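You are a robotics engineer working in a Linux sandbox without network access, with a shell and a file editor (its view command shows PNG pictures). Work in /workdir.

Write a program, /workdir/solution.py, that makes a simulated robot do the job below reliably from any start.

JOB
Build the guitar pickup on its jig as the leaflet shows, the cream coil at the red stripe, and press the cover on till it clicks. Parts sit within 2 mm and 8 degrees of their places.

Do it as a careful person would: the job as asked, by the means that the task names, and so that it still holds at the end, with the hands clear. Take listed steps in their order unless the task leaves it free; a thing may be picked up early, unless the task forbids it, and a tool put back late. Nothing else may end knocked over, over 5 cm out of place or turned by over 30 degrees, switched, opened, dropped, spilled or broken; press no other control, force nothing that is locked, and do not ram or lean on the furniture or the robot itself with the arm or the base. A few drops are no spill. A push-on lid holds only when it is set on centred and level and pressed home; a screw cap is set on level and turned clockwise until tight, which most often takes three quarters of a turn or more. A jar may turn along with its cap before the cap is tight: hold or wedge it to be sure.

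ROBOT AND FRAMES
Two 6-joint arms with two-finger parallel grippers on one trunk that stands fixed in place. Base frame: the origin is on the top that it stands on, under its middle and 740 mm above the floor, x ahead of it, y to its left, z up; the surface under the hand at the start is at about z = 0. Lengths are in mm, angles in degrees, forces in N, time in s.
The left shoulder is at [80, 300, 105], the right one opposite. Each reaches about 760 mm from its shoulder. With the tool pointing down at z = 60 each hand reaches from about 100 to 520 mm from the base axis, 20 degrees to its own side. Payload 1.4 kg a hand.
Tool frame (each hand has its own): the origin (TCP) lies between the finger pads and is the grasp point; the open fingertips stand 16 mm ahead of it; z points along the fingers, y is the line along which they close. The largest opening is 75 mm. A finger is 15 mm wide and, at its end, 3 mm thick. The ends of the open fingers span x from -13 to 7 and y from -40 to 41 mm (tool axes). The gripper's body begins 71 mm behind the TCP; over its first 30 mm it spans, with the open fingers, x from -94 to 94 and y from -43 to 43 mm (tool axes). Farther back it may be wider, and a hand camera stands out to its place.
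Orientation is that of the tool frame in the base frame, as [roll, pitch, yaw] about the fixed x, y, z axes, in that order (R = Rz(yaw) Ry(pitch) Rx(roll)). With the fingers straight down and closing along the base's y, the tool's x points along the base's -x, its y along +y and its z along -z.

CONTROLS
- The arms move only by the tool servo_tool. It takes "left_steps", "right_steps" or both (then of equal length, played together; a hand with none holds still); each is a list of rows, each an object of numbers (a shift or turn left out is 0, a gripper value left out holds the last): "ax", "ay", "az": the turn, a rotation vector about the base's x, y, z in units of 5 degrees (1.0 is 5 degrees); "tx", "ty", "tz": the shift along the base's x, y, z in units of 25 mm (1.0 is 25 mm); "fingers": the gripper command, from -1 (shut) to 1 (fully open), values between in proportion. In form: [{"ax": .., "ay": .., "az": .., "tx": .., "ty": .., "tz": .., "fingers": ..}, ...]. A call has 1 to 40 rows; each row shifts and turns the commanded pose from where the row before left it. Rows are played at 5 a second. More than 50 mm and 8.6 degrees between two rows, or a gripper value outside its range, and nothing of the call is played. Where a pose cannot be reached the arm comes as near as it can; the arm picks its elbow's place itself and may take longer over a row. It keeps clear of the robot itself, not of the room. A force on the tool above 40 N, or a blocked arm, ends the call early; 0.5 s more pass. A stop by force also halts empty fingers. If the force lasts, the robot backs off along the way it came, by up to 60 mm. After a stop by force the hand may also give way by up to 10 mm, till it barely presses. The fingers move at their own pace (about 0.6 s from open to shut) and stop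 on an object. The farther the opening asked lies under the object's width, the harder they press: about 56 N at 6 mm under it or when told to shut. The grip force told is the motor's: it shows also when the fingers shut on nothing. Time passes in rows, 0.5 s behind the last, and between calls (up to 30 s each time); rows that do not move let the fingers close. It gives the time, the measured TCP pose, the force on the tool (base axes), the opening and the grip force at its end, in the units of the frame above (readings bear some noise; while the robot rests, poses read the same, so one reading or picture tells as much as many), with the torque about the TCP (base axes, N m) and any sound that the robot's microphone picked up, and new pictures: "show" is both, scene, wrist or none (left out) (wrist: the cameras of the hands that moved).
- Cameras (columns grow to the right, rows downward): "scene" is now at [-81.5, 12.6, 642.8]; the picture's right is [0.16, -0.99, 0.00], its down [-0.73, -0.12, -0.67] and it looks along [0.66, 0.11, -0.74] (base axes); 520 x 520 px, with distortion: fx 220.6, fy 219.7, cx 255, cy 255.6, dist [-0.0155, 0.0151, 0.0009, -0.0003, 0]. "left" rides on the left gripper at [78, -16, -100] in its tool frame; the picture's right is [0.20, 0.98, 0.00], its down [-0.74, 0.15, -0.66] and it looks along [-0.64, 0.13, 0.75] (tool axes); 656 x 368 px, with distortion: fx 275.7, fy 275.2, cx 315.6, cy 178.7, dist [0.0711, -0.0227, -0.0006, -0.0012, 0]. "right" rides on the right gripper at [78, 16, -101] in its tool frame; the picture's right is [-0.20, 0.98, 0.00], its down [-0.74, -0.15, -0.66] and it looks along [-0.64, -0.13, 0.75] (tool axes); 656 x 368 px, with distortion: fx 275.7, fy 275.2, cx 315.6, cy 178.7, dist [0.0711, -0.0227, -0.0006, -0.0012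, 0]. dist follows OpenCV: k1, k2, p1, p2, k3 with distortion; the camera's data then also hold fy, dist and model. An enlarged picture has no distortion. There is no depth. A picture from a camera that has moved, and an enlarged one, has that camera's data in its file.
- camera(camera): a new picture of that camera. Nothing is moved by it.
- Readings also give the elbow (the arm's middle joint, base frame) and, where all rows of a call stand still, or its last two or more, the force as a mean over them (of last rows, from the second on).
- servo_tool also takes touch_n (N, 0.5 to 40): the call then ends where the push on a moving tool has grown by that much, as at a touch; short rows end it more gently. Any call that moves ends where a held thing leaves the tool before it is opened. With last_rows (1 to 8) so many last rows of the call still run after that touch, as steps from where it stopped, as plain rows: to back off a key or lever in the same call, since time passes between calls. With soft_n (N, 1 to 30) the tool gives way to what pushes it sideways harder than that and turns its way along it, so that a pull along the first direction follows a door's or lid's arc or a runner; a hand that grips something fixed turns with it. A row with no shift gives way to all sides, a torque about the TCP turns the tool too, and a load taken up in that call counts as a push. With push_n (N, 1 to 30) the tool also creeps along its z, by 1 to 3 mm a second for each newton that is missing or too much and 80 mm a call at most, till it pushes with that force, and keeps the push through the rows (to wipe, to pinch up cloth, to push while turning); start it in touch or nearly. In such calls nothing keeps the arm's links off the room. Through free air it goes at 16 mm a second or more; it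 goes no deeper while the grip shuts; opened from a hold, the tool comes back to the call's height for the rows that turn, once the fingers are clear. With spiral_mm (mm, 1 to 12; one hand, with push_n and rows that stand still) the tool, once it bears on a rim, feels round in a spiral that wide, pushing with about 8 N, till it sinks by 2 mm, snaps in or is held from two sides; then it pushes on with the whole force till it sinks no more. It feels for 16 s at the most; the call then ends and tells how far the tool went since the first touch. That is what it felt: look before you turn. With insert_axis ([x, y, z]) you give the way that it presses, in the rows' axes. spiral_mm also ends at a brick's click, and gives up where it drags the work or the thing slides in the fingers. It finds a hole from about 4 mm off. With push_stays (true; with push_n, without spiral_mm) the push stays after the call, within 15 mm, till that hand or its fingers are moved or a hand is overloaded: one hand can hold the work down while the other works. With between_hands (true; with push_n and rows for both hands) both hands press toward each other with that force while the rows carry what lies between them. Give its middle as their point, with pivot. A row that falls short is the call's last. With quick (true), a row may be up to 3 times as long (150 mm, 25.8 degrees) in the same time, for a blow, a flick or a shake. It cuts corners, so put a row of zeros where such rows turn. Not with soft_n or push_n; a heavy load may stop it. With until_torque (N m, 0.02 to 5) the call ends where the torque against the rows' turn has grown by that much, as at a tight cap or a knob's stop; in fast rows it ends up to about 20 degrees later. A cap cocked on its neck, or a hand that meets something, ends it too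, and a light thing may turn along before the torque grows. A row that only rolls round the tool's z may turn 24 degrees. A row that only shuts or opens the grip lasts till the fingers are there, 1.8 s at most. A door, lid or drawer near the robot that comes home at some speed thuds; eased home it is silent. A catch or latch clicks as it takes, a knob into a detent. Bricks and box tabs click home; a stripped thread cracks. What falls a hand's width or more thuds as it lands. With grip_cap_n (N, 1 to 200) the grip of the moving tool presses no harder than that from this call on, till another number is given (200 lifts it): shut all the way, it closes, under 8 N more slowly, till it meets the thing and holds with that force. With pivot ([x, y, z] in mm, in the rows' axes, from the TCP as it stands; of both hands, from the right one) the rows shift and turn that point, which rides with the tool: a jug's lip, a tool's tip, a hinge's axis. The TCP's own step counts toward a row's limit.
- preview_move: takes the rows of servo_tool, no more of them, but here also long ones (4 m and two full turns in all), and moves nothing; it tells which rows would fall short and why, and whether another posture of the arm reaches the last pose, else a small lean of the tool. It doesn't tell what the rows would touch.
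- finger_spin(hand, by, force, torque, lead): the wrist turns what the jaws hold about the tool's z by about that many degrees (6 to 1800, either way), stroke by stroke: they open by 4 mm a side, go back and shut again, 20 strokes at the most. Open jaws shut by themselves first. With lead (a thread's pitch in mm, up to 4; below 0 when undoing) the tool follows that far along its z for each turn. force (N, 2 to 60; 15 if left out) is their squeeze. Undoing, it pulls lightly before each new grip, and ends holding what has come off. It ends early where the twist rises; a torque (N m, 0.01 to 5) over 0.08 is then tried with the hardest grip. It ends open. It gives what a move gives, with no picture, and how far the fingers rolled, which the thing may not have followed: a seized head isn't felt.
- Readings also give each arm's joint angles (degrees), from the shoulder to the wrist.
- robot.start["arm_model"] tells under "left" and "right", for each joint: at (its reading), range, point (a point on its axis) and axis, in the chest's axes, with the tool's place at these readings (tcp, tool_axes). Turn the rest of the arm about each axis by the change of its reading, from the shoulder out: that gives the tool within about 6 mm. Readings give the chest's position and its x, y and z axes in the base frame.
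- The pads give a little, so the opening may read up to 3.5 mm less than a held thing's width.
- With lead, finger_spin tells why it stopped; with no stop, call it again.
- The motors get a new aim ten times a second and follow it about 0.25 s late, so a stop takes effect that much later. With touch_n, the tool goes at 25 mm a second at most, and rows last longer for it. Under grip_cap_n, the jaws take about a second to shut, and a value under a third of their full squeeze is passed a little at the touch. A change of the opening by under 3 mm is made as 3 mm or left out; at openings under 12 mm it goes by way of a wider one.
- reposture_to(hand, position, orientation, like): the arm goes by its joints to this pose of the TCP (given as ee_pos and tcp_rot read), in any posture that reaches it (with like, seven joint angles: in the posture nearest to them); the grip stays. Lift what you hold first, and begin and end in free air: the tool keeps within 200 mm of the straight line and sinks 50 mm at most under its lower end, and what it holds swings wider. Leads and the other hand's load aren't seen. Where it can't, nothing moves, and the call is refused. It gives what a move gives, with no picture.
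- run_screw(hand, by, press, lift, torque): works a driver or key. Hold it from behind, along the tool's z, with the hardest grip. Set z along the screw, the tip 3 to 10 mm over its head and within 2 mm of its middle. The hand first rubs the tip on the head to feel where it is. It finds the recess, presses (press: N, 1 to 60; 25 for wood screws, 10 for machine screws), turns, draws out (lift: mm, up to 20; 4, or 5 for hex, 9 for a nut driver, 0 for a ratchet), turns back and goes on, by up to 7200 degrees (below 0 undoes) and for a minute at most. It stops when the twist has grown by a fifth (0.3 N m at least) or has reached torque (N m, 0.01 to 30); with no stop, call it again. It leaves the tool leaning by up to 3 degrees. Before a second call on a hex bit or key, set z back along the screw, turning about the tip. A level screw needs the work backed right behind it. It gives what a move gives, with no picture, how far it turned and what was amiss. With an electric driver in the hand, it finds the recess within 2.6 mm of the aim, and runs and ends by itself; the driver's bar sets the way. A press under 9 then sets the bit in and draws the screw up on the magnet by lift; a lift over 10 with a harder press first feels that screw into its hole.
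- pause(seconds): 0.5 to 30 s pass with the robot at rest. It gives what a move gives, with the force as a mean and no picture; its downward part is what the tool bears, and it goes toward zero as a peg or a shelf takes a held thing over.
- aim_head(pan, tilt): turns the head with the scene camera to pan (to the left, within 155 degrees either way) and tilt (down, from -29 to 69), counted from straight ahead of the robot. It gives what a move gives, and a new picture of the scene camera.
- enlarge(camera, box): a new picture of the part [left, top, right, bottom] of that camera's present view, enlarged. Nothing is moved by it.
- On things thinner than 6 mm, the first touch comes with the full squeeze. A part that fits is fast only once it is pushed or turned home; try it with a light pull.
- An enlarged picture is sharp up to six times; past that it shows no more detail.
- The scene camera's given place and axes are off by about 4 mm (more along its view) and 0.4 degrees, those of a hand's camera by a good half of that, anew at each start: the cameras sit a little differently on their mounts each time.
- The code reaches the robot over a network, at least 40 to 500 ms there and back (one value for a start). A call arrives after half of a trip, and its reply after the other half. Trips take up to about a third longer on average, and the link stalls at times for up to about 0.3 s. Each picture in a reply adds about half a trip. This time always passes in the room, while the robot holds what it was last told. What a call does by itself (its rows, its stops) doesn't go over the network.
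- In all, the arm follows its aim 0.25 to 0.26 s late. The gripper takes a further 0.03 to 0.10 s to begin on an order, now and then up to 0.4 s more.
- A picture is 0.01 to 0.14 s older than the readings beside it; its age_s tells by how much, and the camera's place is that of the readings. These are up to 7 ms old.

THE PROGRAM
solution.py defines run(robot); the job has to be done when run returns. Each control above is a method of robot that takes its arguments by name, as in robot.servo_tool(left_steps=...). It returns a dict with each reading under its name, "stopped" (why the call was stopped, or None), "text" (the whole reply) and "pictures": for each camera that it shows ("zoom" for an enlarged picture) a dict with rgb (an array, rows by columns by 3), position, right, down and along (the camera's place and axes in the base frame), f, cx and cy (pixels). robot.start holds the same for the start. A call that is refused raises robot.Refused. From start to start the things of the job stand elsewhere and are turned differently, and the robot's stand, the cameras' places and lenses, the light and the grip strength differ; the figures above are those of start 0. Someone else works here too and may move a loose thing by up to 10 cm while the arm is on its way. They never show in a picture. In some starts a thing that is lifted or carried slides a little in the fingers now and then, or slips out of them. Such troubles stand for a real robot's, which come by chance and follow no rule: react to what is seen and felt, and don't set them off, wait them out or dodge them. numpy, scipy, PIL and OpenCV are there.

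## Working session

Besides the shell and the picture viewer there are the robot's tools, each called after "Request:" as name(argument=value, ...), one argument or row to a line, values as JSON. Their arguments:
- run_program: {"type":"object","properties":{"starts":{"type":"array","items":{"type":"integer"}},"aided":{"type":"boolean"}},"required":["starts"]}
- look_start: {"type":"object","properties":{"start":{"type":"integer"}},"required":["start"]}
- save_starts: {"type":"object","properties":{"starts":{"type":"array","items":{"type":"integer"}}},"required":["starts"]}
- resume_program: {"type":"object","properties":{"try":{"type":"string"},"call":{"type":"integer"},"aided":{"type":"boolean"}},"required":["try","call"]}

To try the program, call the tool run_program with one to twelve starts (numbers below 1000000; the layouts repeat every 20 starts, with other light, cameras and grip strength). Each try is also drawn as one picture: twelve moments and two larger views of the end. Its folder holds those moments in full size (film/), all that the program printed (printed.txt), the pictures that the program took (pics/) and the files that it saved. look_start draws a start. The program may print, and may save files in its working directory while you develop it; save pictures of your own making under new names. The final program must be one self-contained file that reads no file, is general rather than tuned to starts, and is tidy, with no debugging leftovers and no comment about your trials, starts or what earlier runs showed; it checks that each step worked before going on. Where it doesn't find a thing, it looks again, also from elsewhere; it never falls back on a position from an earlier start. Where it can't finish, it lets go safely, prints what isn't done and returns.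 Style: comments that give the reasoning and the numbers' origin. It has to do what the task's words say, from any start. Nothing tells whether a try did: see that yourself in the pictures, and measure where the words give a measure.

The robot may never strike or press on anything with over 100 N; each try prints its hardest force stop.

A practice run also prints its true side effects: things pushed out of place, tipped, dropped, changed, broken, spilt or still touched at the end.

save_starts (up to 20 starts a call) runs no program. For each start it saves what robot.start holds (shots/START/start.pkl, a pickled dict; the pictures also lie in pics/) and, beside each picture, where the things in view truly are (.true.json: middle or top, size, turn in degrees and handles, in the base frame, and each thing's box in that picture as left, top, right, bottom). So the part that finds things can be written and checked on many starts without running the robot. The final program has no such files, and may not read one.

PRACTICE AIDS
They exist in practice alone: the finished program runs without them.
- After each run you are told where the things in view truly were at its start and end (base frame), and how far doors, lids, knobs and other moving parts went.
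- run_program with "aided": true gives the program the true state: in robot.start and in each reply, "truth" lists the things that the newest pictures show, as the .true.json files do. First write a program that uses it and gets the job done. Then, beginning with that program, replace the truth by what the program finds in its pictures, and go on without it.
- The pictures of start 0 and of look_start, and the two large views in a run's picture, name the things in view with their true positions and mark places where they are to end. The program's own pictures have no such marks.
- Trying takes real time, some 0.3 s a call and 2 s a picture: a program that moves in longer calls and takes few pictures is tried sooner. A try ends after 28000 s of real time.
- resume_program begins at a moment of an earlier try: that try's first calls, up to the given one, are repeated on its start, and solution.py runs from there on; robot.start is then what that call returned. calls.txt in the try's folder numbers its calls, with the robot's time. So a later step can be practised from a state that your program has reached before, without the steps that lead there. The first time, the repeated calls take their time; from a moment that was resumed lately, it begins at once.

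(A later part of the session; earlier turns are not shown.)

```bash
cd /workdir; cat dev/src/a_geom.py dev/src/b_parts.py
```

```text
import itertools
from collections import defaultdict

import cv2
import numpy as np
from scipy.linalg import block_diag
from scipy.spatial.transform import Rotation

EX, EY, EZ = np.eye(3)


# ---------------------------------------------------------------- poses (4 x 4, mm and degrees)

def turn(w):
    """Rotation matrix of a rotation vector given in degrees."""
    return cv2.Rodrigues(np.radians(np.asarray(w, float)))[0]


def turn_of(R):
    return Rotation.from_matrix(R).as_rotvec(degrees=True)


def pose(R=None, p=(0, 0, 0)):
    T = np.eye(4)
    if R is not None:
        T[:3, :3] = R
    T[:3, 3] = p
    return T


def at(x=0.0, y=0.0, z=0.0, yaw=0.0):
    return pose(turn([0, 0, yaw]), (x, y, z))


def inv(T):
    return pose(T[:3, :3].T, -T[:3, :3].T @ T[:3, 3])


def carry(T, X):
    return np.asarray(X, float) @ T[:3, :3].T + T[:3, 3]


def nudged(T, d):
    """T shifted by d[:3] and turned about its own origin by d[3:], in the parent's axes."""
    return pose(turn(d[3:]) @ T[:3, :3], T[:3, 3] + d[:3])


def offset(A, B):
    """The nudge that takes pose B to pose A."""
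    return np.r_[A[:3, 3] - B[:3, 3], turn_of(A[:3, :3] @ B[:3, :3].T)]


def norm(v):
    return np.sqrt(np.square(v).sum(-1))


def cross(a, b):
    return a[..., [1, 2, 0]] * b[..., [2, 0, 1]] - a[..., [2, 0, 1]] * b[..., [1, 2, 0]]


def unit(v):
    v = np.asarray(v, float)
    return v / np.maximum(norm(v)[..., None], 1e-12)


def soft(x, none, full):
    return np.clip((x - none) / (full - none), 0, 1)


def angle(u, v):
    return float(np.degrees(np.arccos(np.clip(unit(u) @ unit(v), -1, 1))))


def raised(T, by):
    return pose(T[:3, :3], T[:3, 3] + by * EZ)


def both(R):
    """The rotation R for the shift and the turn of a nudge at once."""
    return block_diag(R, R)


def yaw_of(T):
    return float(np.degrees(np.arctan2(T[1, 0], T[0, 0])))


# ---------------------------------------------------------------- shapes

def rect(length, width, z, r=0.0, x=0.0, y=0.0, n=5):
    """Level outline of a rectangle with corners of radius r, anticlockwise."""
    out = []
    for k, (sx, sy) in enumerate(((1, 1), (-1, 1), (-1, -1), (1, -1))):
        for a in np.radians(90 * k + (np.linspace(0, 90, n) if r else np.zeros(1))):
            out.append((x + sx * (length / 2 - r) + r * np.cos(a), y + sy * (width / 2 - r) + r * np.sin(a), z))
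    return np.array(out)


def circle(r, z, x=0.0, y=0.0, n=20):
    a = np.arange(n) * 2 * np.pi / n
    return np.c_[x + r * np.cos(a), y + r * np.sin(a), np.full(n, z)]


def stadium(length, width, z, n=13):
    a = np.radians(np.linspace(-90, 90, n))
    half = np.c_[(length - width) / 2 + width / 2 * np.cos(a), width / 2 * np.sin(a), np.full(n, z)]
    return np.r_[half, half * [-1, -1, 1]]


class Shape:
    """Convex solids (which hide things and are kept clear of) and points along visible edges.

    An edge point has its place, its direction, the normals of the two faces that meet there, a
    weight, whether the edge is smooth (it then shows only as part of the outline) and the edge's number.
    A patch is a point on a face with the colour that it has."""

    def __init__(self, step):
        self.step, self.solids, self.balls, self.radius = step, [], np.zeros((0, 4)), 0.0
        self.edges, self.corners, self.patches = np.zeros((0, 15)), np.zeros((0, 3)), np.zeros((0, 4))

    def _edge(self, a, b, n1, n2, weight, smooth):
        length = norm(b - a)
        n = max(1, int(length / self.step + 0.47))
        X = a + (np.arange(n)[:, None] + 0.5) / n * (b - a)
        rest = np.r_[unit(b - a), n1, n2, weight * min(1.0, length / self.step), smooth, len(self.edges)]
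        self.edges = np.r_[self.edges, np.c_[X, np.tile(rest, (n, 1))]]

    def body(self, *rings, weight=1.0, solid=True, skip=()):
        """A convex body through level outlines, lowest first; rings in skip show no edge."""
        n = len(rings[0])
        sides = []
        for lo, hi in zip(rings, rings[1:]):
            sides.append(unit(cross(np.roll(hi, -1, 0) - lo, hi - np.roll(lo, -1, 0))))
        faces = [np.tile(-EZ, (n, 1))] + sides + [np.tile(EZ, (n, 1))]
        for k, ring in enumerate(rings if weight else ()):
            for i in range(n):
                if k not in skip:
                    n1, n2 = faces[k][i], faces[k + 1][i]
                    self._edge(ring[i], ring[(i + 1) % n], n1, n2, weight, n1 @ n2 > 0.9)
                if k and norm(ring[i] - rings[k - 1][i]) > 1.75:
                    n1, n2 = faces[k][i - 1], faces[k][i]
                    self._edge(rings[k - 1][i], ring[i], n1, n2, weight, n1 @ n2 > 0.8)
        V = np.vstack(rings)
        self.corners = np.r_[self.corners, V]
        self.radius = float(norm(self.corners).max())
        if solid:
            A = np.vstack(sides + [-EZ, EZ])
            self.solids.append((A, (A @ V.T).max(1), V))
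            self.balls = np.r_[self.balls, [[*(V.max(0) + V.min(0)) / 2, norm(np.ptp(V, axis=0)) / 2]]]
        return self

    def block(self, length, width, z0, z1, x=0.0, y=0.0, **how):
        return self.body(rect(length, width, z0, x=x, y=y), rect(length, width, z1, x=x, y=y), **how)

    def line(self, a, b, normal, weight=1.0):
        self._edge(a, b, normal, normal, weight, False)

    def mark(self, ring, normal=EZ, weight=1.0):
        """A closed line on a face: a hole's rim or a painted patch."""
        for a, b in zip(ring, np.roll(ring, -1, 0)):
            self.line(a, b, normal, weight)
        return self

    def paint(self, ring, colour):
        """Patches of that colour along a closed line."""
        for a, b in zip(ring, np.roll(ring, -1, 0)):
            X = np.linspace(a, b, int(norm(b - a) / (1.5 * self.step)) + 1, endpoint=False)
            self.patches = np.r_[self.patches, np.c_[X + 0.1 * EZ, np.full(len(X), colour)]]
        return self

    def gap(self, X):
        """Distance of points from the solids, below 0 inside (too small off edges and corners)."""
        return np.min([(X @ A.T - b).max(1) for A, b, _ in self.solids], axis=0)

    def hides(self, eye, X, margin):
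        """Which points lie behind a solid, as seen from the eye; the solids are grown by margin."""
        D = X - eye
        hidden = np.zeros(len(X), bool)
        middles = self.balls[:, :3] - eye
        grazed = norm(middles) ** 2 - (unit(D) @ middles.T) ** 2 < (self.balls[:, 3] + 2 + margin) ** 2
        for k in np.flatnonzero(grazed.any(0)):
            A, b, near = *self.solids[k][:2], grazed[:, k] & ~hidden
            rate = D[near] @ A.T
            rate[np.abs(rate) < 1e-9] = 1e-9
            t = (b + margin - A @ eye) / rate
            hidden[near] = np.where(rate < 0, t, 0).max(1) < np.where(rate > 0, t, 1).min(1).clip(None, 1)
        return hidden


class Body:
    """Something with a pose T. It may ride on a carrier; link is then its pose on that."""

    def __init__(self, link, shape=None, carrier=None):
        self.link, self.shape, self.carrier = link, shape, carrier

    @property
    def T(self):
        return self.link if self.carrier is None else self.carrier.T @ self.link

    @T.setter
    def T(self, T):
        self.link = T if self.carrier is None else inv(self.carrier.T) @ T

    @property
    def p(self):
        return self.T[:3, 3]

    def ride(self, carrier):
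        T = self.T
        self.carrier = carrier
        self.T = T

    def corners(self):
        return carry(self.T, self.shape.corners)

    def gap(self, X):
        """Distance of points from the body, as far as it is under 12 mm."""
        gap, near = np.full(len(X), 99.0), np.flatnonzero(norm(X - self.p) < self.shape.radius + 12)
        if len(near):
            gap[near] = self.shape.gap(carry(inv(self.T), X[near]))
        return gap

    def skin(self):
        """Some hundred points on the body's edges and on its solids' upper and lower faces."""
        E = self.shape.edges
        faces = [V + (V.mean(0) - V) * [k, k, 0] for _, _, V in self.shape.solids[:2] for k in (0.5, 1)]
        return carry(self.T, np.vstack([E[::len(E) // 250 + 1, :3]] + faces))
# ---------------------------------------------------------------- the parts
# All sizes were measured by fitting these models to close pictures taken from several sides.
# x runs along a part's length and z up; the jig's red stripe is on its -y side.

SIGNS = (1, -1)
CORNERS = list(itertools.product(SIGNS, SIGNS))
GREY, WOOD, GREEN, RED = range(8, 12)   # a view's colour maps come after its eight edge maps


def jig_shape():
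    s = Shape(2.0)
    s.body(rect(124, 75.4, 0), rect(124, 75.4, 13), rect(122.6, 74, 13.65), skip=(0,), weight=0.4)
    s.block(104, 51.8, 13.65, 21.7)
    s.body(rect(64.6, 29.5, 21.7), rect(64.6, 29.5, 30.7), rect(62.5, 27.4, 32))
    s.mark(rect(90, 8.3, 13.75, y=-31.75), weight=0.5)
    s.paint(rect(85, 3, 13.65, y=-31.75), RED).paint(rect(99, 47, 21.7), WOOD)
    s.paint(rect(112, 55, 13.65, y=2.5)[[0, 1, 2, 1, 0, 3]], GREY)
    for k in SIGNS:
        s.body(*(circle(r, z, 39 * k, n=12) for r, z in ((1.3, 21.7), (1.3, 26), (0.4, 28.1))))
    return s


def board_shape():
    s = Shape(3.0).block(189, 169, 0, BOARD_TOP, skip=(0,), weight=0.3).mark(rect(180, 160, BOARD_TOP))
    s.paint(rect(174, 154, BOARD_TOP), GREEN).paint(rect(184.5, 164.5, BOARD_TOP), WOOD)
    return s.paint(rect(199, 179, 0), GREY)


def coil_board_shape():
    s = board_shape()
    for length, width, top, x, y in ((54, 20, 27.6, -40, 45), (36, 8, 20, 45, 45),
                                     (30, 8.6, 20, 45, -5), (30, 8.6, 20, 45, -50)):
        s.block(length, width, BOARD_TOP, top, x, y, skip=(0,))
    for y in (-5, -50):   # the spacers' blocks tell which way round the board lies
        s.paint(rect(26, 2, 20, x=45, y=y), WOOD).paint(rect(26, 2, BOARD_TOP, x=-45, y=y), GREEN)
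    return s


def pole_board_shape():
    s = board_shape()
    s.body(rect(164, 72, BOARD_TOP, 3.3, y=-35.5), rect(164, 72, 20.1, 3.3, y=-35.5))
    s.paint(rect(158, 66, 20.1, y=-35.5), WOOD).paint(rect(170, 78, BOARD_TOP, y=-35.5), GREEN)
    for x, y in RACK_HOLES:
        s.mark(circle(2.68, 20.1, x, y, 8), weight=3)
    return s


def baseplate_shape():
    """The origin is on the plate's upper face."""
    s = Shape(1.2).block(68, 36.1, -1.2, 0)
    ear = np.array([(32.8, -6), (41, -6), (42.4, -5.4), (43, -4), (43, 4), (42.4, 5.4), (41, 6), (32.8, 6)])

    def stud(length, width, taper, x, y):
        s.body(rect(length, width, 0, x=x, y=y), rect(length - taper, width - taper, 2.1, x=x, y=y), weight=0.4)

    for k in SIGNS:
        s.block(48, 1.2, 0, 1.9, y=17.45 * k, skip=(0,), weight=0.6)
        s.block(60, 1, -4.9, -1.2, y=17.5 * k, skip=(1,), weight=0.6)
        s.block(1.2, 12, -10.8, -1.2, x=33.4 * k, skip=(1,))
        s.body(*(np.c_[k * ear, np.full(8, z)] for z in (-10.8, -9.6)))
        s.mark(circle(1.65, -9.6, 39 * k, n=12), weight=2)
        stud(2.15, 8.2, 1.3, 30.4 * k, 0)
    for a, b in CORNERS:
        s.body(*(circle(r, z, 20 * a, 9 * b, 12) for r, z in ((1.1, 0), (1.1, 8.7), (0.33, 10.75))), weight=1.5)
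        stud(3.7, 5.7, 1.9, 10 * a, 9.4 * b)
        stud(2.35, 3.5, 1.3, 29.5 * a, 14.75 * b)
    return s


def bobbin_shape():
    s = Shape(1.2)
    s.body(stadium(66.7, 17.3, 4.05), stadium(66.7, 17.3, 5.52))
    s.body(stadium(66.7, 17.3, -5.52), stadium(66.7, 17.3, -4.05))
    s.body(stadium(65.5, 16.1, -4.05), stadium(65.5, 16.1, 4.05), weight=0.4)
    for side in SIGNS:
        for x in HOLES:
            s.mark(circle(2.54, 5.52 * side, x, n=14), side * EZ)
        for k in SIGNS:
            s.mark(circle(1.33, 5.52 * side, 20 * k, n=8), side * EZ)
    return s


def cover_shape():
    """A frame: its outline gives the edges, its four walls and its rim are the solids."""
    h = 9.77
    s = Shape(1.5).body(rect(71, 39, -h, 2.1), rect(71, 39, h, 2.1), solid=False)
    s.mark(rect(63, 32, h, 6, n=7))
    foot = rect(69, 37, -h)
    for a, b in zip(foot, np.roll(foot, -1, 0)):
        s.line(a, b, cross(EZ, unit(b - a)), weight=0.5)
    for k in SIGNS:
        s.block(69, 1, -h, h, y=19 * k, weight=0).block(1, 37, -h, h, x=35 * k, weight=0)
        s.block(69, 3.5, h - 0.8, h, y=17.75 * k, weight=0).block(4, 37, h - 0.8, h, x=33.5 * k, weight=0)
    return s


def pole_shape():
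    s = Shape(0.7).body(*(circle(r, z) for r, z in ((1.8, -9), (2.38, -8.38), (2.38, 8.38), (1.8, 9))))
    s.edges[np.abs(s.edges[:, 2]) < 8.3, 12] = 0.55   # its side mirrors what is round it, so its ends show best
    return s


def finger_shape(side):
    """In tool axes with the grip shut: a wedge whose edge is straight on the camera's side."""
    def ring(back, thick):
        far = FINGER_EDGE - 11 - 0.92 * min(back, 36.5)
        return rect(FINGER_EDGE - far, thick - 0.4, TIP - back, x=(FINGER_EDGE + far) / 2, y=side * (thick + 0.4) / 2)
    s = Shape(1.0).body(ring(27.3, 8.15), ring(1, 3.35), ring(0, 2.6), skip=(0, 1))
    s.body(ring(36.5, 11.7), ring(27.3, 8.15), skip=(0, 1))
    return s.body(ring(87, 28), ring(36.5, 11.7), weight=0)


BOARD_TOP = 12.0
HOLES = 10.0 * (np.arange(6) - 2.5)
RACK_HOLES = list(itertools.product(2.6 * HOLES, (-55.5, -15.5)))
TIP = 16.0            # the fingertips, along the tool's z
FINGER_EDGE = 5.5     # the fingers' straight edge, along the tool's x
FINGERS = [finger_shape(side) for side in SIGNS]
PALM = Shape(1.0).block(100, 190, -110, -66, x=-44, weight=0)   # the gripper's body, as far as it hides things
```

```bash
cd /workdir; cat dev/src/c_view.py
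```

```text
# ---------------------------------------------------------------- pictures

class View(Body):
    """A picture without distortion. Its pose is the camera's: x right, y down, z ahead."""

    def __init__(self, picture):
        self.f, self.c = picture["f"], np.array([picture["cx"], picture["cy"]], float)
        rgb = np.ascontiguousarray(picture["rgb"], np.uint8)
        if picture.get("dist") is not None:
            K = np.array([[self.f, 0, self.c[0]], [0, picture["fy"], self.c[1]], [0, 0, 1]])
            square = K.copy()
            square[1, 1] = self.f
            maps = cv2.initUndistortRectifyMap(K, np.asarray(picture["dist"], float), None, square,
                                               rgb.shape[1::-1], cv2.CV_32FC1)
            rgb = cv2.remap(rgb, *maps, cv2.INTER_CUBIC, borderMode=cv2.BORDER_REPLICATE)
        self.rgb = rgb
        self.size = np.array(rgb.shape[1::-1])
        self.foreign = np.zeros(rgb.shape[:2], np.uint8)   # pixels known to show no part
        self.image = cv2.GaussianBlur(rgb.astype(np.float32), (0, 0), 0.7)
        axes = np.array([picture["right"], picture["down"], picture["along"]], float).T
        self.told = pose(Rotation.from_matrix(axes).as_matrix(), picture["position"])
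        super().__init__(self.told)

    def pixel(self, X):
        Y = carry(inv(self.T), X)
        return self.c + self.f * Y[..., :2] / np.maximum(Y[..., 2:], 1.0)

    def ray(self, uv):
        d = (np.asarray(uv, float) - self.c) / self.f
        return np.concatenate([d, np.ones_like(d[..., :1])], -1) @ self.T[:3, :3].T

    def on_level(self, uv, z):
        d = self.ray(uv)
        return self.T[:3, 3] + d * ((z - self.T[2, 3]) / d[..., 2])[..., None]

    def holds(self, uv, border=3):
        return np.all((uv >= border) & (uv < self.size - border), axis=-1)

    def sees(self, X, border=3):
        return self.holds(self.pixel(X), border) & ((X - self.p) @ self.T[:3, 2] > 30)

    def scale(self, X):
        """Pixels to the millimetre at that place."""
        return self.f / max(1.0, (X - self.T[:3, 3]) @ self.T[:3, 2])

    def shows(self, body):
        """Whether any of the body may lie in the picture."""
        depth = (body.p - self.p) @ self.T[:3, 2]
        r = 1.5 * body.shape.radius
        return depth > -r and (depth < r or self.holds(self.pixel(body.p), -r * self.f / (depth - r / 2)))

    def box(self, X, least):
        """A box of the picture's own shape round these points, at least that wide."""
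        uv = np.array([[0, 0], self.size]) if X is None else self.pixel(X).clip(0, self.size)
        share = min(1.0, max(least / self.size[0], *((np.ptp(uv, axis=0) + 8) / self.size)))
        corner = ((uv.min(0) + uv.max(0) - share * self.size) / 2).clip(0, (1 - share) * self.size)
        return [int(v) for v in np.r_[corner, corner + share * self.size]]

    def colours(self, uv, image=None):
        uv = np.asarray(uv, np.float32)
        flat = uv.reshape(-1, 2)
        pad = np.zeros((-len(flat) % 512, 2), np.float32)
        out = cv2.remap(self.image if image is None else image, np.r_[flat, pad].reshape(-1, 512, 2), None,
                        cv2.INTER_LINEAR, borderMode=cv2.BORDER_REPLICATE)
        return out.reshape(len(flat) + len(pad), -1)[:len(flat)].reshape(uv.shape[:-1] + (-1,))

    def cover(self, bodies, shrink=1):
        """Which pixels these bodies take up."""
        mask = np.zeros(np.round(self.size[::-1] / shrink).astype(int), np.uint8)
        for body in bodies:
            for _, _, corners in body.shape.solids:
                uv = ((self.pixel(carry(body.T, corners)) + 0.5) / shrink - 0.5).clip(-9999, 9999)
                cv2.fillConvexPoly(mask, cv2.convexHull(np.round(uv).astype(np.int32)), 1)
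        return mask

    def maps(self, shrink, blind=()):
        """Twelve maps from 0 to 1: how clearly an edge crosses each of eight directions, and the four
        colours. Where the blind bodies hide the view they tell nothing either way."""
        small = cv2.resize(self.image, None, fx=1 / shrink, fy=1 / shrink, interpolation=cv2.INTER_AREA)
        light = cv2.GaussianBlur(small, (0, 0), 1.5).mean(2) + DARK
        gx, gy = (cv2.Sobel(small, cv2.CV_32F, k, 1 - k) / 8 for k in (1, 0))
        xx, xy, yy = (cv2.GaussianBlur((a * b).mean(2), (0, 0), 0.6) / light ** 2
                      for a, b in ((gx, gx), (gx, gy), (gy, gy)))
        out = []
        for a in np.arange(8) * np.pi / 8:
            across = float(np.cos(2 * a)) * (xx - yy) + float(2 * np.sin(2 * a)) * xy
            out.append(np.maximum(across, 0) / (xx + yy + CLEAR_EDGE ** 2))
        out = np.array(out + colour_shares(small), np.float32)
        out[:, cv2.dilate(self.cover(blind, shrink), np.ones((3, 3))) > 0] = UNSEEN
        return out


def tints(rgb):
    """(redness, yellowness): log ratios of red to green and of green to blue, which shadows leave alone."""
    c = np.log(rgb + 4.0)
    return c[..., 0] - c[..., 1], c[..., 1] - c[..., 2]


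def colour_shares(rgb):
    """Grey has the tints (0.08, 0.07), wood (0.3, 0.45), the mats (-0.45, 0.3), the stripe (1.1, 0.15);
    the cameras' casts shift them by 0.06."""
    a, b = tints(rgb)
    green, red = soft(-a, 0.08, 0.25), soft(a - b, 0.3, 0.55)
    wood = soft(b, 0.2, 0.33) * (1 - green) * (1 - red)
    return [1 - wood - green - red, wood, green, red]


UNSEEN = 0.4         # a map's value where it sees nothing: between a miss and a match
DARK = 30.0          # grey levels added to the brightness that contrast is divided by: shadows are grainy
FAINT_EDGE = 0.008   # contrast per pixel that the grain alone seldom reaches
CLEAR_EDGE = 0.025   # contrast per pixel from which an edge counts in full


def seen_rows(view, body, screens=(), most=500, border=3):
    """The rows of the body's edge points that the view can show; screens are (body, margin) of what
    may stand in the way."""
    shape, T, E = body.shape, body.T, body.shape.edges
    eye = carry(inv(T), view.p)
    ray = unit(eye - E[:, :3])
    a, b = (ray * E[:, 6:9]).sum(1), (ray * E[:, 9:12]).sum(1)
    rows = np.flatnonzero(np.where(E[:, 13] > 0, a * b < 0, np.maximum(a, b) > 0.1))
    X = carry(T, E[rows, :3])
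    rows = rows[view.sees(X, border)]
    if len(rows) > most:
        rows = rows[np.linspace(0, len(rows) - 1, most).astype(int)]
    rows = rows[~shape.hides(eye, E[rows, :3], -0.08)]
    X = carry(T, E[rows, :3])
    keep = ~hidden(view, X, [screen for screen in screens if screen[0] is not body])
    return rows[keep]


def hidden(view, X, screens):
    out = np.zeros(len(X), bool)
    for body, margin in screens if len(X) else ():
        back = inv(body.T)
        out |= body.shape.hides(carry(back, view.p), carry(back, X), margin)
    return out


def projected(view, body, rows):
    """Pixels of these edge points, and their edges' normals in the picture."""
    T, E = body.T, body.shape.edges[rows]
    X = carry(T, E[:, :3])
    uv = view.pixel(X)
    return uv, unit(view.pixel(X + 0.2 * E[:, 3:6] @ T[:3, :3].T) - uv)[:, ::-1] * [1, -1]


def seen_edges(view, body, screens=(), most=500):
    rows = seen_rows(view, body, screens, most)
    return rows, *projected(view, body, rows)


def edges_near(view, uv, normal, reach):
    """The three best edges within reach pixels along each normal: (distances, clearness 0 to 1)."""
    s = np.arange(-np.ceil(reach) - 2, np.ceil(reach) + 2.1)
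    side = normal[:, ::-1] * [1, -1]
    P = uv[:, None, None] + s[None, :, None, None] * normal[:, None, None] \
        + np.array([-1.3, 0, 1.3])[None, None, :, None] * side[:, None, None]
    line = view.colours(P).mean(2)
    slope = norm(line[:, 2:] - line[:, :-2]) / (2 * 3 ** 0.5)
    lo, mid, hi = slope[:, :-2], slope[:, 1:-1], slope[:, 2:]
    contrast = mid / (line[:, 2:-2].mean(2) + DARK)
    clear = np.where((mid >= lo) & (mid > hi) & (contrast > FAINT_EDGE),
                     contrast ** 2 / (contrast ** 2 + CLEAR_EDGE ** 2), 0)
    where = s[2:-2] + 0.5 * (lo - hi) / np.minimum(lo - 2 * mid + hi, -1e-6)
    best = np.argsort(-clear * np.exp(-0.5 * (s[2:-2] / reach) ** 2), axis=1)[:, :3]
    return np.take_along_axis(where, best, 1), np.take_along_axis(clear, best, 1)


def seen_patches(view, body, screens, border=3):
    P = body.shape.patches
    X = carry(body.T, P[:, :3])
    keep = view.sees(X, border)
    keep[keep] = ~hidden(view, X[keep], [(body, -0.08)] + [screen for screen in screens if screen[0] is not body])
    return X[keep], P[keep, 3].astype(int)


def way_of(normal):
    """The edge map that shows edges with these normals."""
    return np.round(np.arctan2(normal[:, 1], normal[:, 0]) / (np.pi / 8)).astype(int) % 8


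def template(view, bodies, screens, most=150, border=3):
    """What the bodies should look like: (points, the map that each should be high in, weights)."""
    parts = [(np.zeros((0, 3)), np.zeros(0, int), np.zeros(0))]
    for body in bodies:
        rows = seen_rows(view, body, screens, most, border)
        way = way_of(projected(view, body, rows)[1])
        parts.append((carry(body.T, body.shape.edges[rows, :3]), way, body.shape.edges[rows, 12]))
        X, colour = seen_patches(view, body, screens, border)
        parts.append((X, colour, np.ones(len(X))))
    return [np.concatenate(part) for part in zip(*parts)]


def shift_scores(maps, uv, which, weight, reach, shrink):
    """How well (0 to 1) a template fits the maps at each shift up to reach pixels."""
    r = int(np.ceil(reach / shrink))
    total = np.zeros((2 * r + 1, 2 * r + 1), np.float32)
    for k, (u, v), w in zip(which, np.round((uv + 0.5) / shrink - 0.5).astype(int), weight.tolist()):
        patch = maps[k, max(v - r, 0):max(v + r + 1, 0), max(u - r, 0):max(u + r + 1, 0)]
        total[max(r - v, 0):, max(r - u, 0):][:patch.shape[0], :patch.shape[1]] += w * (patch - UNSEEN)
    return UNSEEN + total / max(weight.sum(), 1e-6)


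def peaks(scores, most, least=0.0):
    """(score, column, row) of the highest local maxima."""
    v, u = np.nonzero((scores >= cv2.dilate(scores, np.ones((5, 5)))) & (scores > least))
    return [(float(scores[v[k], u[k]]), u[k], v[k]) for k in np.argsort(-scores[v, u])[:most]]


def spread(shift, tilt, yaw=None, height=None):
    """Covariance of a nudge from its standard deviations."""
    return np.diag(np.square([shift, shift, shift if height is None else height,
                              tilt, tilt, tilt if yaw is None else yaw])).astype(float)


class Fit:
    """Fits the poses of the free bodies to the pictures' edges by Gauss-Newton, and moves them there.

    free gives each body's covariance about the pose that it has in priors, or else has now; it may
    hold a view's carrier. sights are (view, body, screens), and reaches the search widths in pixels,
    one for each round. share and count then tell, for each body, what part of its visible edge the
    pictures confirm and how much is visible; cov has the free bodies' new covariances."""

    def __init__(self, free, sights, reaches=(6, 4, 2.5, 2), priors=None):
        self.share, self.count, self.cov = defaultdict(float), defaultdict(float), dict(free)
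        self.slot = {body: slice(6 * k, 6 * k + 6) for k, body in enumerate(free)}
        priors = {body: body.T for body in free} | (priors or {})
        stiff = block_diag(*(np.linalg.inv(cov) for cov in free.values()))
        if not sights:
            return
        for k, reach in enumerate(reaches):
            if k % 3 == 0:
                seen = [seen_rows(*sight) for sight in sights]
            terms = [self._terms(view, body, rows, reach) for (view, body, _), rows in zip(sights, seen)]
            slope, where, clear, weight, shared = (np.concatenate(part) for part in zip(*terms))
            if not len(slope):
                return
            first = np.flatnonzero(shared)
            away = np.concatenate([offset(body.T, priors[body]) for body in free])
            d = np.zeros(len(away))
            for width in (0.7 * reach, 0.5 * reach, 0.35 * reach, 0.35 * reach):
                miss = where - (slope @ d)[:, None]
                liking = clear / (1 + (miss / max(width, 0.6)) ** 2) ** 2
                pick = liking.argmax(1)[:, None]
                miss, liking = (np.take_along_axis(x, pick, 1)[:, 0] for x in (miss, liking))
                w = weight * liking / max(1.2, width) ** 2
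                # The points of one straight edge share an error, which more points do not average out.
                A = np.c_[slope, miss]
                sums = np.add.reduceat(A * w[:, None], first)
                N = (A.T * w) @ A - (sums.T / (np.add.reduceat(w, first) + shared[first] ** -2)) @ sums
                H = N[:-1, :-1] + stiff
                d += np.linalg.solve(H, N[:-1, -1] - stiff @ (away + d))
            for body, slot in self.slot.items():
                body.T = nudged(body.T, d[slot])
        cov = np.linalg.inv(H)
        self.cov = {body: cov[slot, slot] for body, slot in self.slot.items()}
        for (_, body, _), (slope, where, clear, weight, _) in zip(sights, terms):
            hit = np.minimum(1, 2 * clear) * np.exp(-0.5 * ((where - (slope @ d)[:, None]) / 0.8) ** 2)
            self.share[body] += weight @ hit.max(1)
            self.count[body] += weight.sum()
        for body, count in self.count.items():
            self.share[body] /= max(count, 1.0)

    def _terms(self, view, body, rows, reach):
        """Per edge point: how the nudges move it across its edge, the edges near it, its weight and,
        at each edge's first point, the edge's own error in pixels (0.08 mm, more for a vague edge)."""
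        slope, E = np.zeros((len(rows), 6 * len(self.slot))), body.shape.edges[rows]
        if not len(rows):
            return slope, np.zeros((0, 3)), np.zeros((0, 3)), np.zeros(0), np.zeros(0)
        uv, normal = projected(view, body, rows)
        X = carry(body.T, E[:, :3])
        Y = carry(inv(view.T), X)
        g = np.c_[normal, -(normal * Y[:, :2]).sum(1) / Y[:, 2]] * (view.f / Y[:, 2:]) @ view.T[:3, :3].T
        for mover, sign in ((body, 1), (view, -1), (view.carrier, -1)):
            if mover in self.slot:
                slope[:, self.slot[mover]] = sign * np.c_[g, np.radians(cross(X - mover.p, g))]
        shared = np.hypot(0.2, 0.08 / E[:, 12].clip(0.25, 1) * view.f / Y[:, 2]) * (np.diff(E[:, 14], prepend=-1) != 0)
        return slope, *edges_near(view, uv, normal, reach), E[:, 12], shared


def guesses(view, mover, cov, bodies, screens):
    """Poses of the mover, within cov of the present one, at which the bodies roughly fit the picture.

    A crowd of poses improves by differential evolution, on finer and finer maps."""
    prior, sign, root = mover.T, 1 if mover in bodies else -1, np.linalg.cholesky(cov)
    # What rides with the camera stays in place in the picture, and so is masked there.
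    blind = [body for body, _ in screens if view.carrier is body.carrier is not None and body not in bodies]
    screens = [screen for screen in screens if screen[0] not in blind]
    rng = np.random.default_rng(0)
    crowd = np.zeros((1, 6))

    def pixels(Z, X):
        d, back = sign * Z @ root.T, view.T[:3, :3].T
        R = back @ Rotation.from_rotvec(d[:, 3:], degrees=True).as_matrix()
        shift = ((d[:, :3] + prior[:3, 3] - view.p) @ back.T) if sign > 0 else \
            (R @ d[:, :3, None])[..., 0] + back @ (prior[:3, 3] - view.p)
        Y = R.astype(np.float32) @ (X - prior[:3, 3]).T.astype(np.float32) + shift[..., None].astype(np.float32)
        return Y[:, :2] * (view.f / np.maximum(Y[:, 2:], 10)) + view.c[:, None].astype(np.float32)

    X = template(view, bodies, screens, 20)[0]
    reach = 2.5 * np.median(pixels(rng.normal(0, 1.3, (40, 6)), X).std(0).max(0)) if len(X) > 5 else 0
    if reach < 5:
        return [prior]
    X, which, weight = template(view, bodies, screens, 150, -0.6 * min(reach, 60))
    some = rng.permutation(len(X))[:400]
    X, which, weight = X[some], which[some], (weight[some] / weight[some].sum()).astype(np.float32)
    for shrink in [k for k in (8, 4) if k < reach / 3] + [2]:
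        maps = np.pad(view.maps(shrink, blind), ((0, 0), (1, 1), (1, 1)), constant_values=UNSEEN)

        def score(Z):
            u, v = ((pixels(Z, X) + 0.5) / shrink + 1).astype(np.int32).transpose(1, 0, 2)
            found = maps[which, v.clip(0, maps.shape[1] - 1), u.clip(0, maps.shape[2] - 1)]
            return found @ weight - 0.002 * np.square(Z).sum(1)

        crowd = np.r_[crowd[:70], rng.normal(0, 1, (1200, 6)) * rng.uniform(0.5, 1.6, (1200, 1))]
        value = score(crowd)
        order = np.argsort(-value)[:120]
        crowd, value = crowd[order], value[order]
        for _ in range(10):
            a, b, c = rng.integers(len(crowd), size=(3, len(crowd)))
            leaders = crowd[np.argsort(-value)[a // 4]]
            step = rng.uniform(0.2, 0.8, (len(crowd), 1))
            new = crowd + step * (crowd[b] - crowd[c] + (leaders - crowd) * (a % 2)[:, None])
            new_value = score(new)
            crowd, value = np.where((new_value > value)[:, None], new, crowd), np.maximum(new_value, value)
    order = np.argsort(-value)[:40]
    uv, out = pixels(crowd[order], X), []
    for k in range(len(order)):
        if value[order[k]] > value.max() - 0.05 and all(np.abs(uv[k] - uv[j]).mean() > 3 for j in out):
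            out.append(k)
    return [nudged(prior, root @ crowd[order[k]]) for k in out[:3]]


def agreement(view, bodies, screens, fit):
    """How much (0 to 1) of the fitted bodies' edges and colours the picture confirms."""
    hits, count = sum(fit.share[b] * fit.count[b] for b in bodies), sum(fit.count[b] for b in bodies)
    for body in bodies:
        X, colour = seen_patches(view, body, screens)
        if len(X):
            hits += np.array(colour_shares(view.colours(view.pixel(X))))[colour - GREY, np.arange(len(X))].sum()
            count += len(X)
    return hits / max(count, 10)


def seek(view, mover, cov, bodies, screens, others=None):
    """Like Fit for one view, but from as far off as cov allows.

    The mover is the camera, its carrier or the one body; others are further free bodies."""
    priors, sights = {mover: mover.T}, [(view, body, screens) for body in bodies]
    starts, tried = guesses(view, mover, cov, bodies, screens), []
    for mover.T in starts if len(starts) > 1 else ():
        fit = Fit({mover: cov}, sights, (9, 6, 4, 2.5), priors)
        tried.append((agreement(view, bodies, screens, fit), mover.T))
    mover.T = max(tried, key=lambda t: t[0])[1] if tried else starts[0]
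    return Fit({mover: cov} | (others or {}), sights, (4, 2.5, 2) if tried else (8, 5, 3.5, 2.5, 2, 2), priors)
```

```bash
cd /workdir; cat dev/src/d_arm.py
```

```text
# ---------------------------------------------------------------- an arm

JOINTS = [0, 1, 3, 4, 5, 6]   # the readings' third joint is a dummy
BASE, SHOULDER, ELBOW, PITCH, YAW, ROLL = range(6)
OPEN = 75.0


class Trouble(Exception):
    """A step did not work; the table has to be looked over before the next try."""


def tool_down(yaw=0.0, lean=0.0):
    """Fingers down, closing along the base's y turned by yaw; a lean above 0 lowers the camera."""
    return turn([0, 0, 180 + yaw]) @ turn([180, 0, 0]) @ turn([0, -lean, 0])


class Arm(Body):
    """One arm, driven joint by joint. T is the tool's true pose, as well as it is known.

    The true joint angles differ from the read ones by bias, which the hand's camera keeps up to date."""

    def __init__(self, robot, hand):
        super().__init__(np.eye(4))
        self.robot, self.hand = robot, hand
        model, chest = robot.start["arm_model"][hand], np.array(robot.start["chest position"]).round()
        self.axes = unit(np.array(model["axis"])[JOINTS])
        self.points = np.array(model["point"])[JOINTS] + chest
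        self.zero, self.limits = np.array(model["at"])[JOINTS], np.array(model["range"])[JOINTS]
        self.home = pose(Rotation.from_matrix(np.array(model["tool_axes"]).T).as_matrix(), model["tcp"] + chest)
        self.bias, self.doubt = np.zeros(6), np.eye(6) * 1.5 ** 2
        # The friction bands in degrees: [for a push, for a pulse][going up in angle, going down][joint].
        self.band = np.tile([[[0.7, 1.4, 0.9, 0.7, 0.7, 0.7]], [[0.8, 1.8, 1.0, 0.8, 0.8, 0.75]]], (1, 2, 1))
        self.fingers = [Body(np.eye(4), shape, self) for shape in FINGERS]
        self.palm = Body(np.eye(4), PALM, self)
        self.held, self.taken, self.width, self.pictures, self.heard = None, None, 0.0, 0, []
        self.adrift = False
        self.q = np.array(robot.start[hand + "_joint angles"])[JOINTS]
        self.note(robot.start)
        self.aim = self.q.copy()
        self.lens = View(robot.start["pictures"][hand])
        self.told_mount = inv(self.chain(self.q)[0]) @ self.lens.told
        self.mount = self.told_mount

    def chain(self, q):
        """The tool's pose at these joint angles, and its nudge per degree of each joint."""
        T, axes, points = np.eye(4), [], []
        for axis, point, by in zip(self.axes, self.points, q - self.zero):
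            axes.append(T[:3, :3] @ axis)
            points.append(carry(T, point))
            R = turn(axis * by)
            T = T @ pose(R, point - R @ point)
        T = T @ self.home
        return T, np.r_[np.radians(cross(np.array(axes), T[:3, 3] - points)).T, np.transpose(axes)]

    def solve(self, T, q):
        """The joint angles near q that give pose T, or None."""
        for _ in range(25):
            now, J = self.chain(q)
            step = np.linalg.lstsq(J, offset(T, now), rcond=1e-5)[0]
            q = q + step * min(1.0, 25 / max(np.abs(step).max(), 1e-9))
            if np.abs(step).max() < 2e-3:
                return q if norm(offset(T, now)) < 0.1 else None
        return None

    def posture(self, T, margin=3.0):
        """True joint angles for pose T with the elbow up and that margin to all limits, or None."""
        out = T[:2, 3] - self.points[BASE, :2]
        q = np.array([np.degrees(np.arctan2(out[1], out[0])) * self.axes[BASE, 2], 20, 90, 60, 90, 0])
        now, J = self.chain(q)
        q[5] = np.clip(offset(T, now)[3:] @ J[3:, 5], -150, 150)
        q = self.solve(T, q)
        if q is None or np.minimum(q - self.bias - self.limits[:, 0], self.limits[:, 1] - q + self.bias).min() < margin:
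            return None
        return q

    def note(self, reply):
        """Takes a reply's readings. The pose is read finer than the joint angles, so they come from it."""
        h, before = self.hand, self.q
        R = Rotation.from_euler("xyz", reply[h + "_tcp_rot"], degrees=True).as_matrix()
        self.q = np.array(reply[h + "_joint angles"])[JOINTS]
        self.read(pose(R, reply[h + "_ee_pos"]))
        self.opening = reply[h + "_grip_width"]
        self.heard += [line for line in reply["text"].splitlines() if line.startswith("heard")]
        if 'heard' in reply['text']: log('HEARD', self.heard[-1:])  #D
        for side, finger in zip(SIGNS, self.fingers):
            finger.link = at(y=side * max(self.opening, 0) / 2)
        # The bias drifts with the posture; the readings are good to 0.06 degrees; the base's gears have play.
        gone = np.abs(self.q - before)
        self.doubt += np.eye(6) * (min(0.012 * gone.max(), 0.6) ** 2 + 0.05 ** 2)
        self.doubt[BASE, BASE] += (0.3 * (gone[BASE] > 0.15) + min(0.012 * gone[BASE], 0.6)) ** 2
        return reply

    def read(self, T):
        q = self.solve(T, self.q)
        self.q = self.q if q is None else q
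        self.T, self.J = self.chain(self.q + self.bias)

    def play(self, aims, opening=None, **options):
        """One row for each of these joint aims, or more where a row would be too long."""
        rows, ends, todo = [], [self.aim], list(aims)[::-1]
        while todo:
            d = offset(self.chain(todo[-1])[0], self.chain(ends[-1])[0])
            if norm(d[:3]) > 49 or norm(d[3:]) > 8.5:
                todo.append((todo[-1] + ends[-1]) / 2)
            else:
                ends.append(np.array(todo.pop()))
                rows.append(dict(zip(("tx", "ty", "tz", "ax", "ay", "az"), d / np.repeat([25, 5], 3))))
        if opening is not None:
            rows[0]["fingers"] = 2 * opening / OPEN - 1
        for k in range(0, len(rows), 40):
            reply = self.note(self.robot.servo_tool(**{self.hand + "_steps": rows[k:k + 40]}, **options))
            self.aim = ends[min(k + 40, len(rows))]
            if reply["stopped"]:
                log('STOPPED', reply['stopped'], self.opening, reply[self.hand + '_force'])  #D
                self.resync()
                raise Trouble(reply["stopped"])
        if self.held and not self.holds():
            raise Trouble("the part has slipped out")
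        return reply

    def holds(self):
        return self.opening > self.width / 2

    def steps(self, a, b, shift=35.0, spin=7.5):
        """Joint aims from a to b, about that many mm and degrees apart at the most."""
        d = self.chain((a + b) / 2)[1] @ (b - a)
        n = int(max(1, np.ceil(max(norm(d[:3]) / shift, norm(d[3:]) / spin, np.abs(b - a).max() / 11))))
        return [a + (b - a) * k / n for k in range(1, n + 1)]

    def resync(self):
        """A stopped call leaves the motors' aim unknown; an absolute move to the present pose sets it."""
        T = self.chain(self.q)[0]
        self.aim = self.q.copy()
        try:
            self.note(self.robot.reposture_to(
                hand=self.hand, position=T[:3, 3].tolist(), like=np.insert(self.q, 2, 0).tolist(),
                orientation=Rotation.from_matrix(T[:3, :3]).as_euler("xyz", degrees=True).tolist()))
        except self.robot.Refused as why:
            log('RESYNC REFUSED', why)  #D
            self.adrift = True
        else:
            self.adrift = False

    def lead(self, way, brief=False):
        """How far the aim has to lead each joint, the way that it is to go, before friction lets go."""
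        return np.sign(way) * self.band[np.broadcast_to(brief, 6).astype(int), (way < 0).astype(int), range(6)]

    def follow(self, path, opening=None):
        """Goes through these true joint angles, with the aim leading by most of the friction."""
        aims, before = [], self.q
        for q in path:
            q = q - self.bias
            way = np.where(np.abs(q - before) > 0.3, q - before, 0)
            aims += [step + 0.8 * self.lead(way) for step in self.steps(before, q)]
            before = q
        return self.play(aims + [aims[-1], before], opening)

    def nudge(self, dq, pace=0.8, learn=True, together=False):
        """Moves the joints by dq, pace degrees a row. A joint follows a brief pulse by half of what exceeds
        its friction band and a longer push by all of it; the bands are learned from what nudges achieve."""
        q, brief = self.q, np.abs(dq) < 0.55
        if together:
            brief[:] = brief.all()
        # A joint that is to stay keeps its aim, or it would creep on under its load.
        start, lead = np.where(dq, q, self.aim), self.lead(dq, brief)
        end = start + dq + (dq != 0) * (self.band[0, 0] - self.band[0, 1]) / 2
        n = 0 if brief.all() else int(np.ceil(np.abs(dq).max() / pace))
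        aims = [start + ~brief * (lead + dq * min(1, k / n)) for k in range(1, n + 2) if n]
        if dq[brief].any():
            aims.append(np.where(brief, start + lead + 2 * dq, end))
        reply = self.play(aims + [end])
        short = (dq - (self.q - q)) * np.sign(dq) * np.where(brief, 2, 1)
        for j in np.flatnonzero(dq) if learn else ():
            k = int(brief[j]), int(dq[j] < 0), j
            self.band[k] = np.clip(self.band[k] + np.clip(0.4 * short[j], -0.25, 0.25), 0.2, 3.0 if j == SHOULDER else 2.0)
        log('   nudge', dq, 'got', self.q - q)  #D
        return reply

    def grip(self, opening, **options):
        return self.play([self.aim] * 3, opening, **options)

    def trust(self, cov):
        """Takes over the pose T that a picture has corrected, with its covariance."""
        q = self.solve(self.T, self.q + self.bias)
        if q is not None:
            back = np.linalg.inv(self.J)
            self.bias, self.doubt = q - self.q, 2 * back @ cov @ back.T
        self.T, self.J = self.chain(self.q + self.bias)

    def rise(self, q, link=np.eye(4)):
        """Joint steps that lift a point of the hand by 1 mm. The shoulder does it alone where its arc
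        is steep, for the other joints then stay stuck and the path is known; else the wrist helps."""
        T, J = self.chain(q)
        J = J[:3] + np.radians(cross(J[3:].T, carry(T, link[:3, 3]) - T[:3, 3])).T
        out = unit((T[:3, 3] - self.points[BASE]) * [1, 1, 0])
        slope = out @ J[:, SHOULDER] / J[2, SHOULDER]
        v = np.zeros(6)
        v[[SHOULDER, PITCH]] = np.linalg.solve([out @ J[:, [SHOULDER, PITCH]], J[2, [SHOULDER, PITCH]]],
                                               [slope if abs(slope) < 0.33 else 0, 1])
        return np.where(np.abs(v) < 1e-6, 0, v)

    def picture(self, points=None, least=110):
        """An enlarged picture round these points; all of the view without any."""
        self.lens.T = self.T @ self.mount
        view = View(self.robot.enlarge(camera=self.hand, box=self.lens.box(points, least))["pictures"]["zoom"])
        # Where the camera is told to sit on the hand is averaged, for each reading is noisy by 0.3 mm.
        self.pictures += 1
        told = inv(self.chain(self.q)[0]) @ view.told
        self.told_mount = nudged(self.told_mount, offset(told, self.told_mount) / min(self.pictures + 1, 25))
        self.read(view.told @ inv(self.told_mount))
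        view.carrier, view.link = self, self.mount
        return view

    def calibrate(self):
        """Finds how the camera sits on the hand (off by 2.5 mm, 0.25 degrees) from the open fingers."""
        view = self.picture(carry(self.T, np.r_[rect(30, 96, -12, x=-9), rect(14, 90, TIP + 4)]))
        fit = seek(view, view, spread(2.5, 0.25), self.fingers, ())
        self.mount = view.link
        log('mount', self.hand, offset(self.mount, self.told_mount), [round(fit.share[f], 2) for f in self.fingers])  #D
        return min(fit.share[finger] for finger in self.fingers) > 0.4
```

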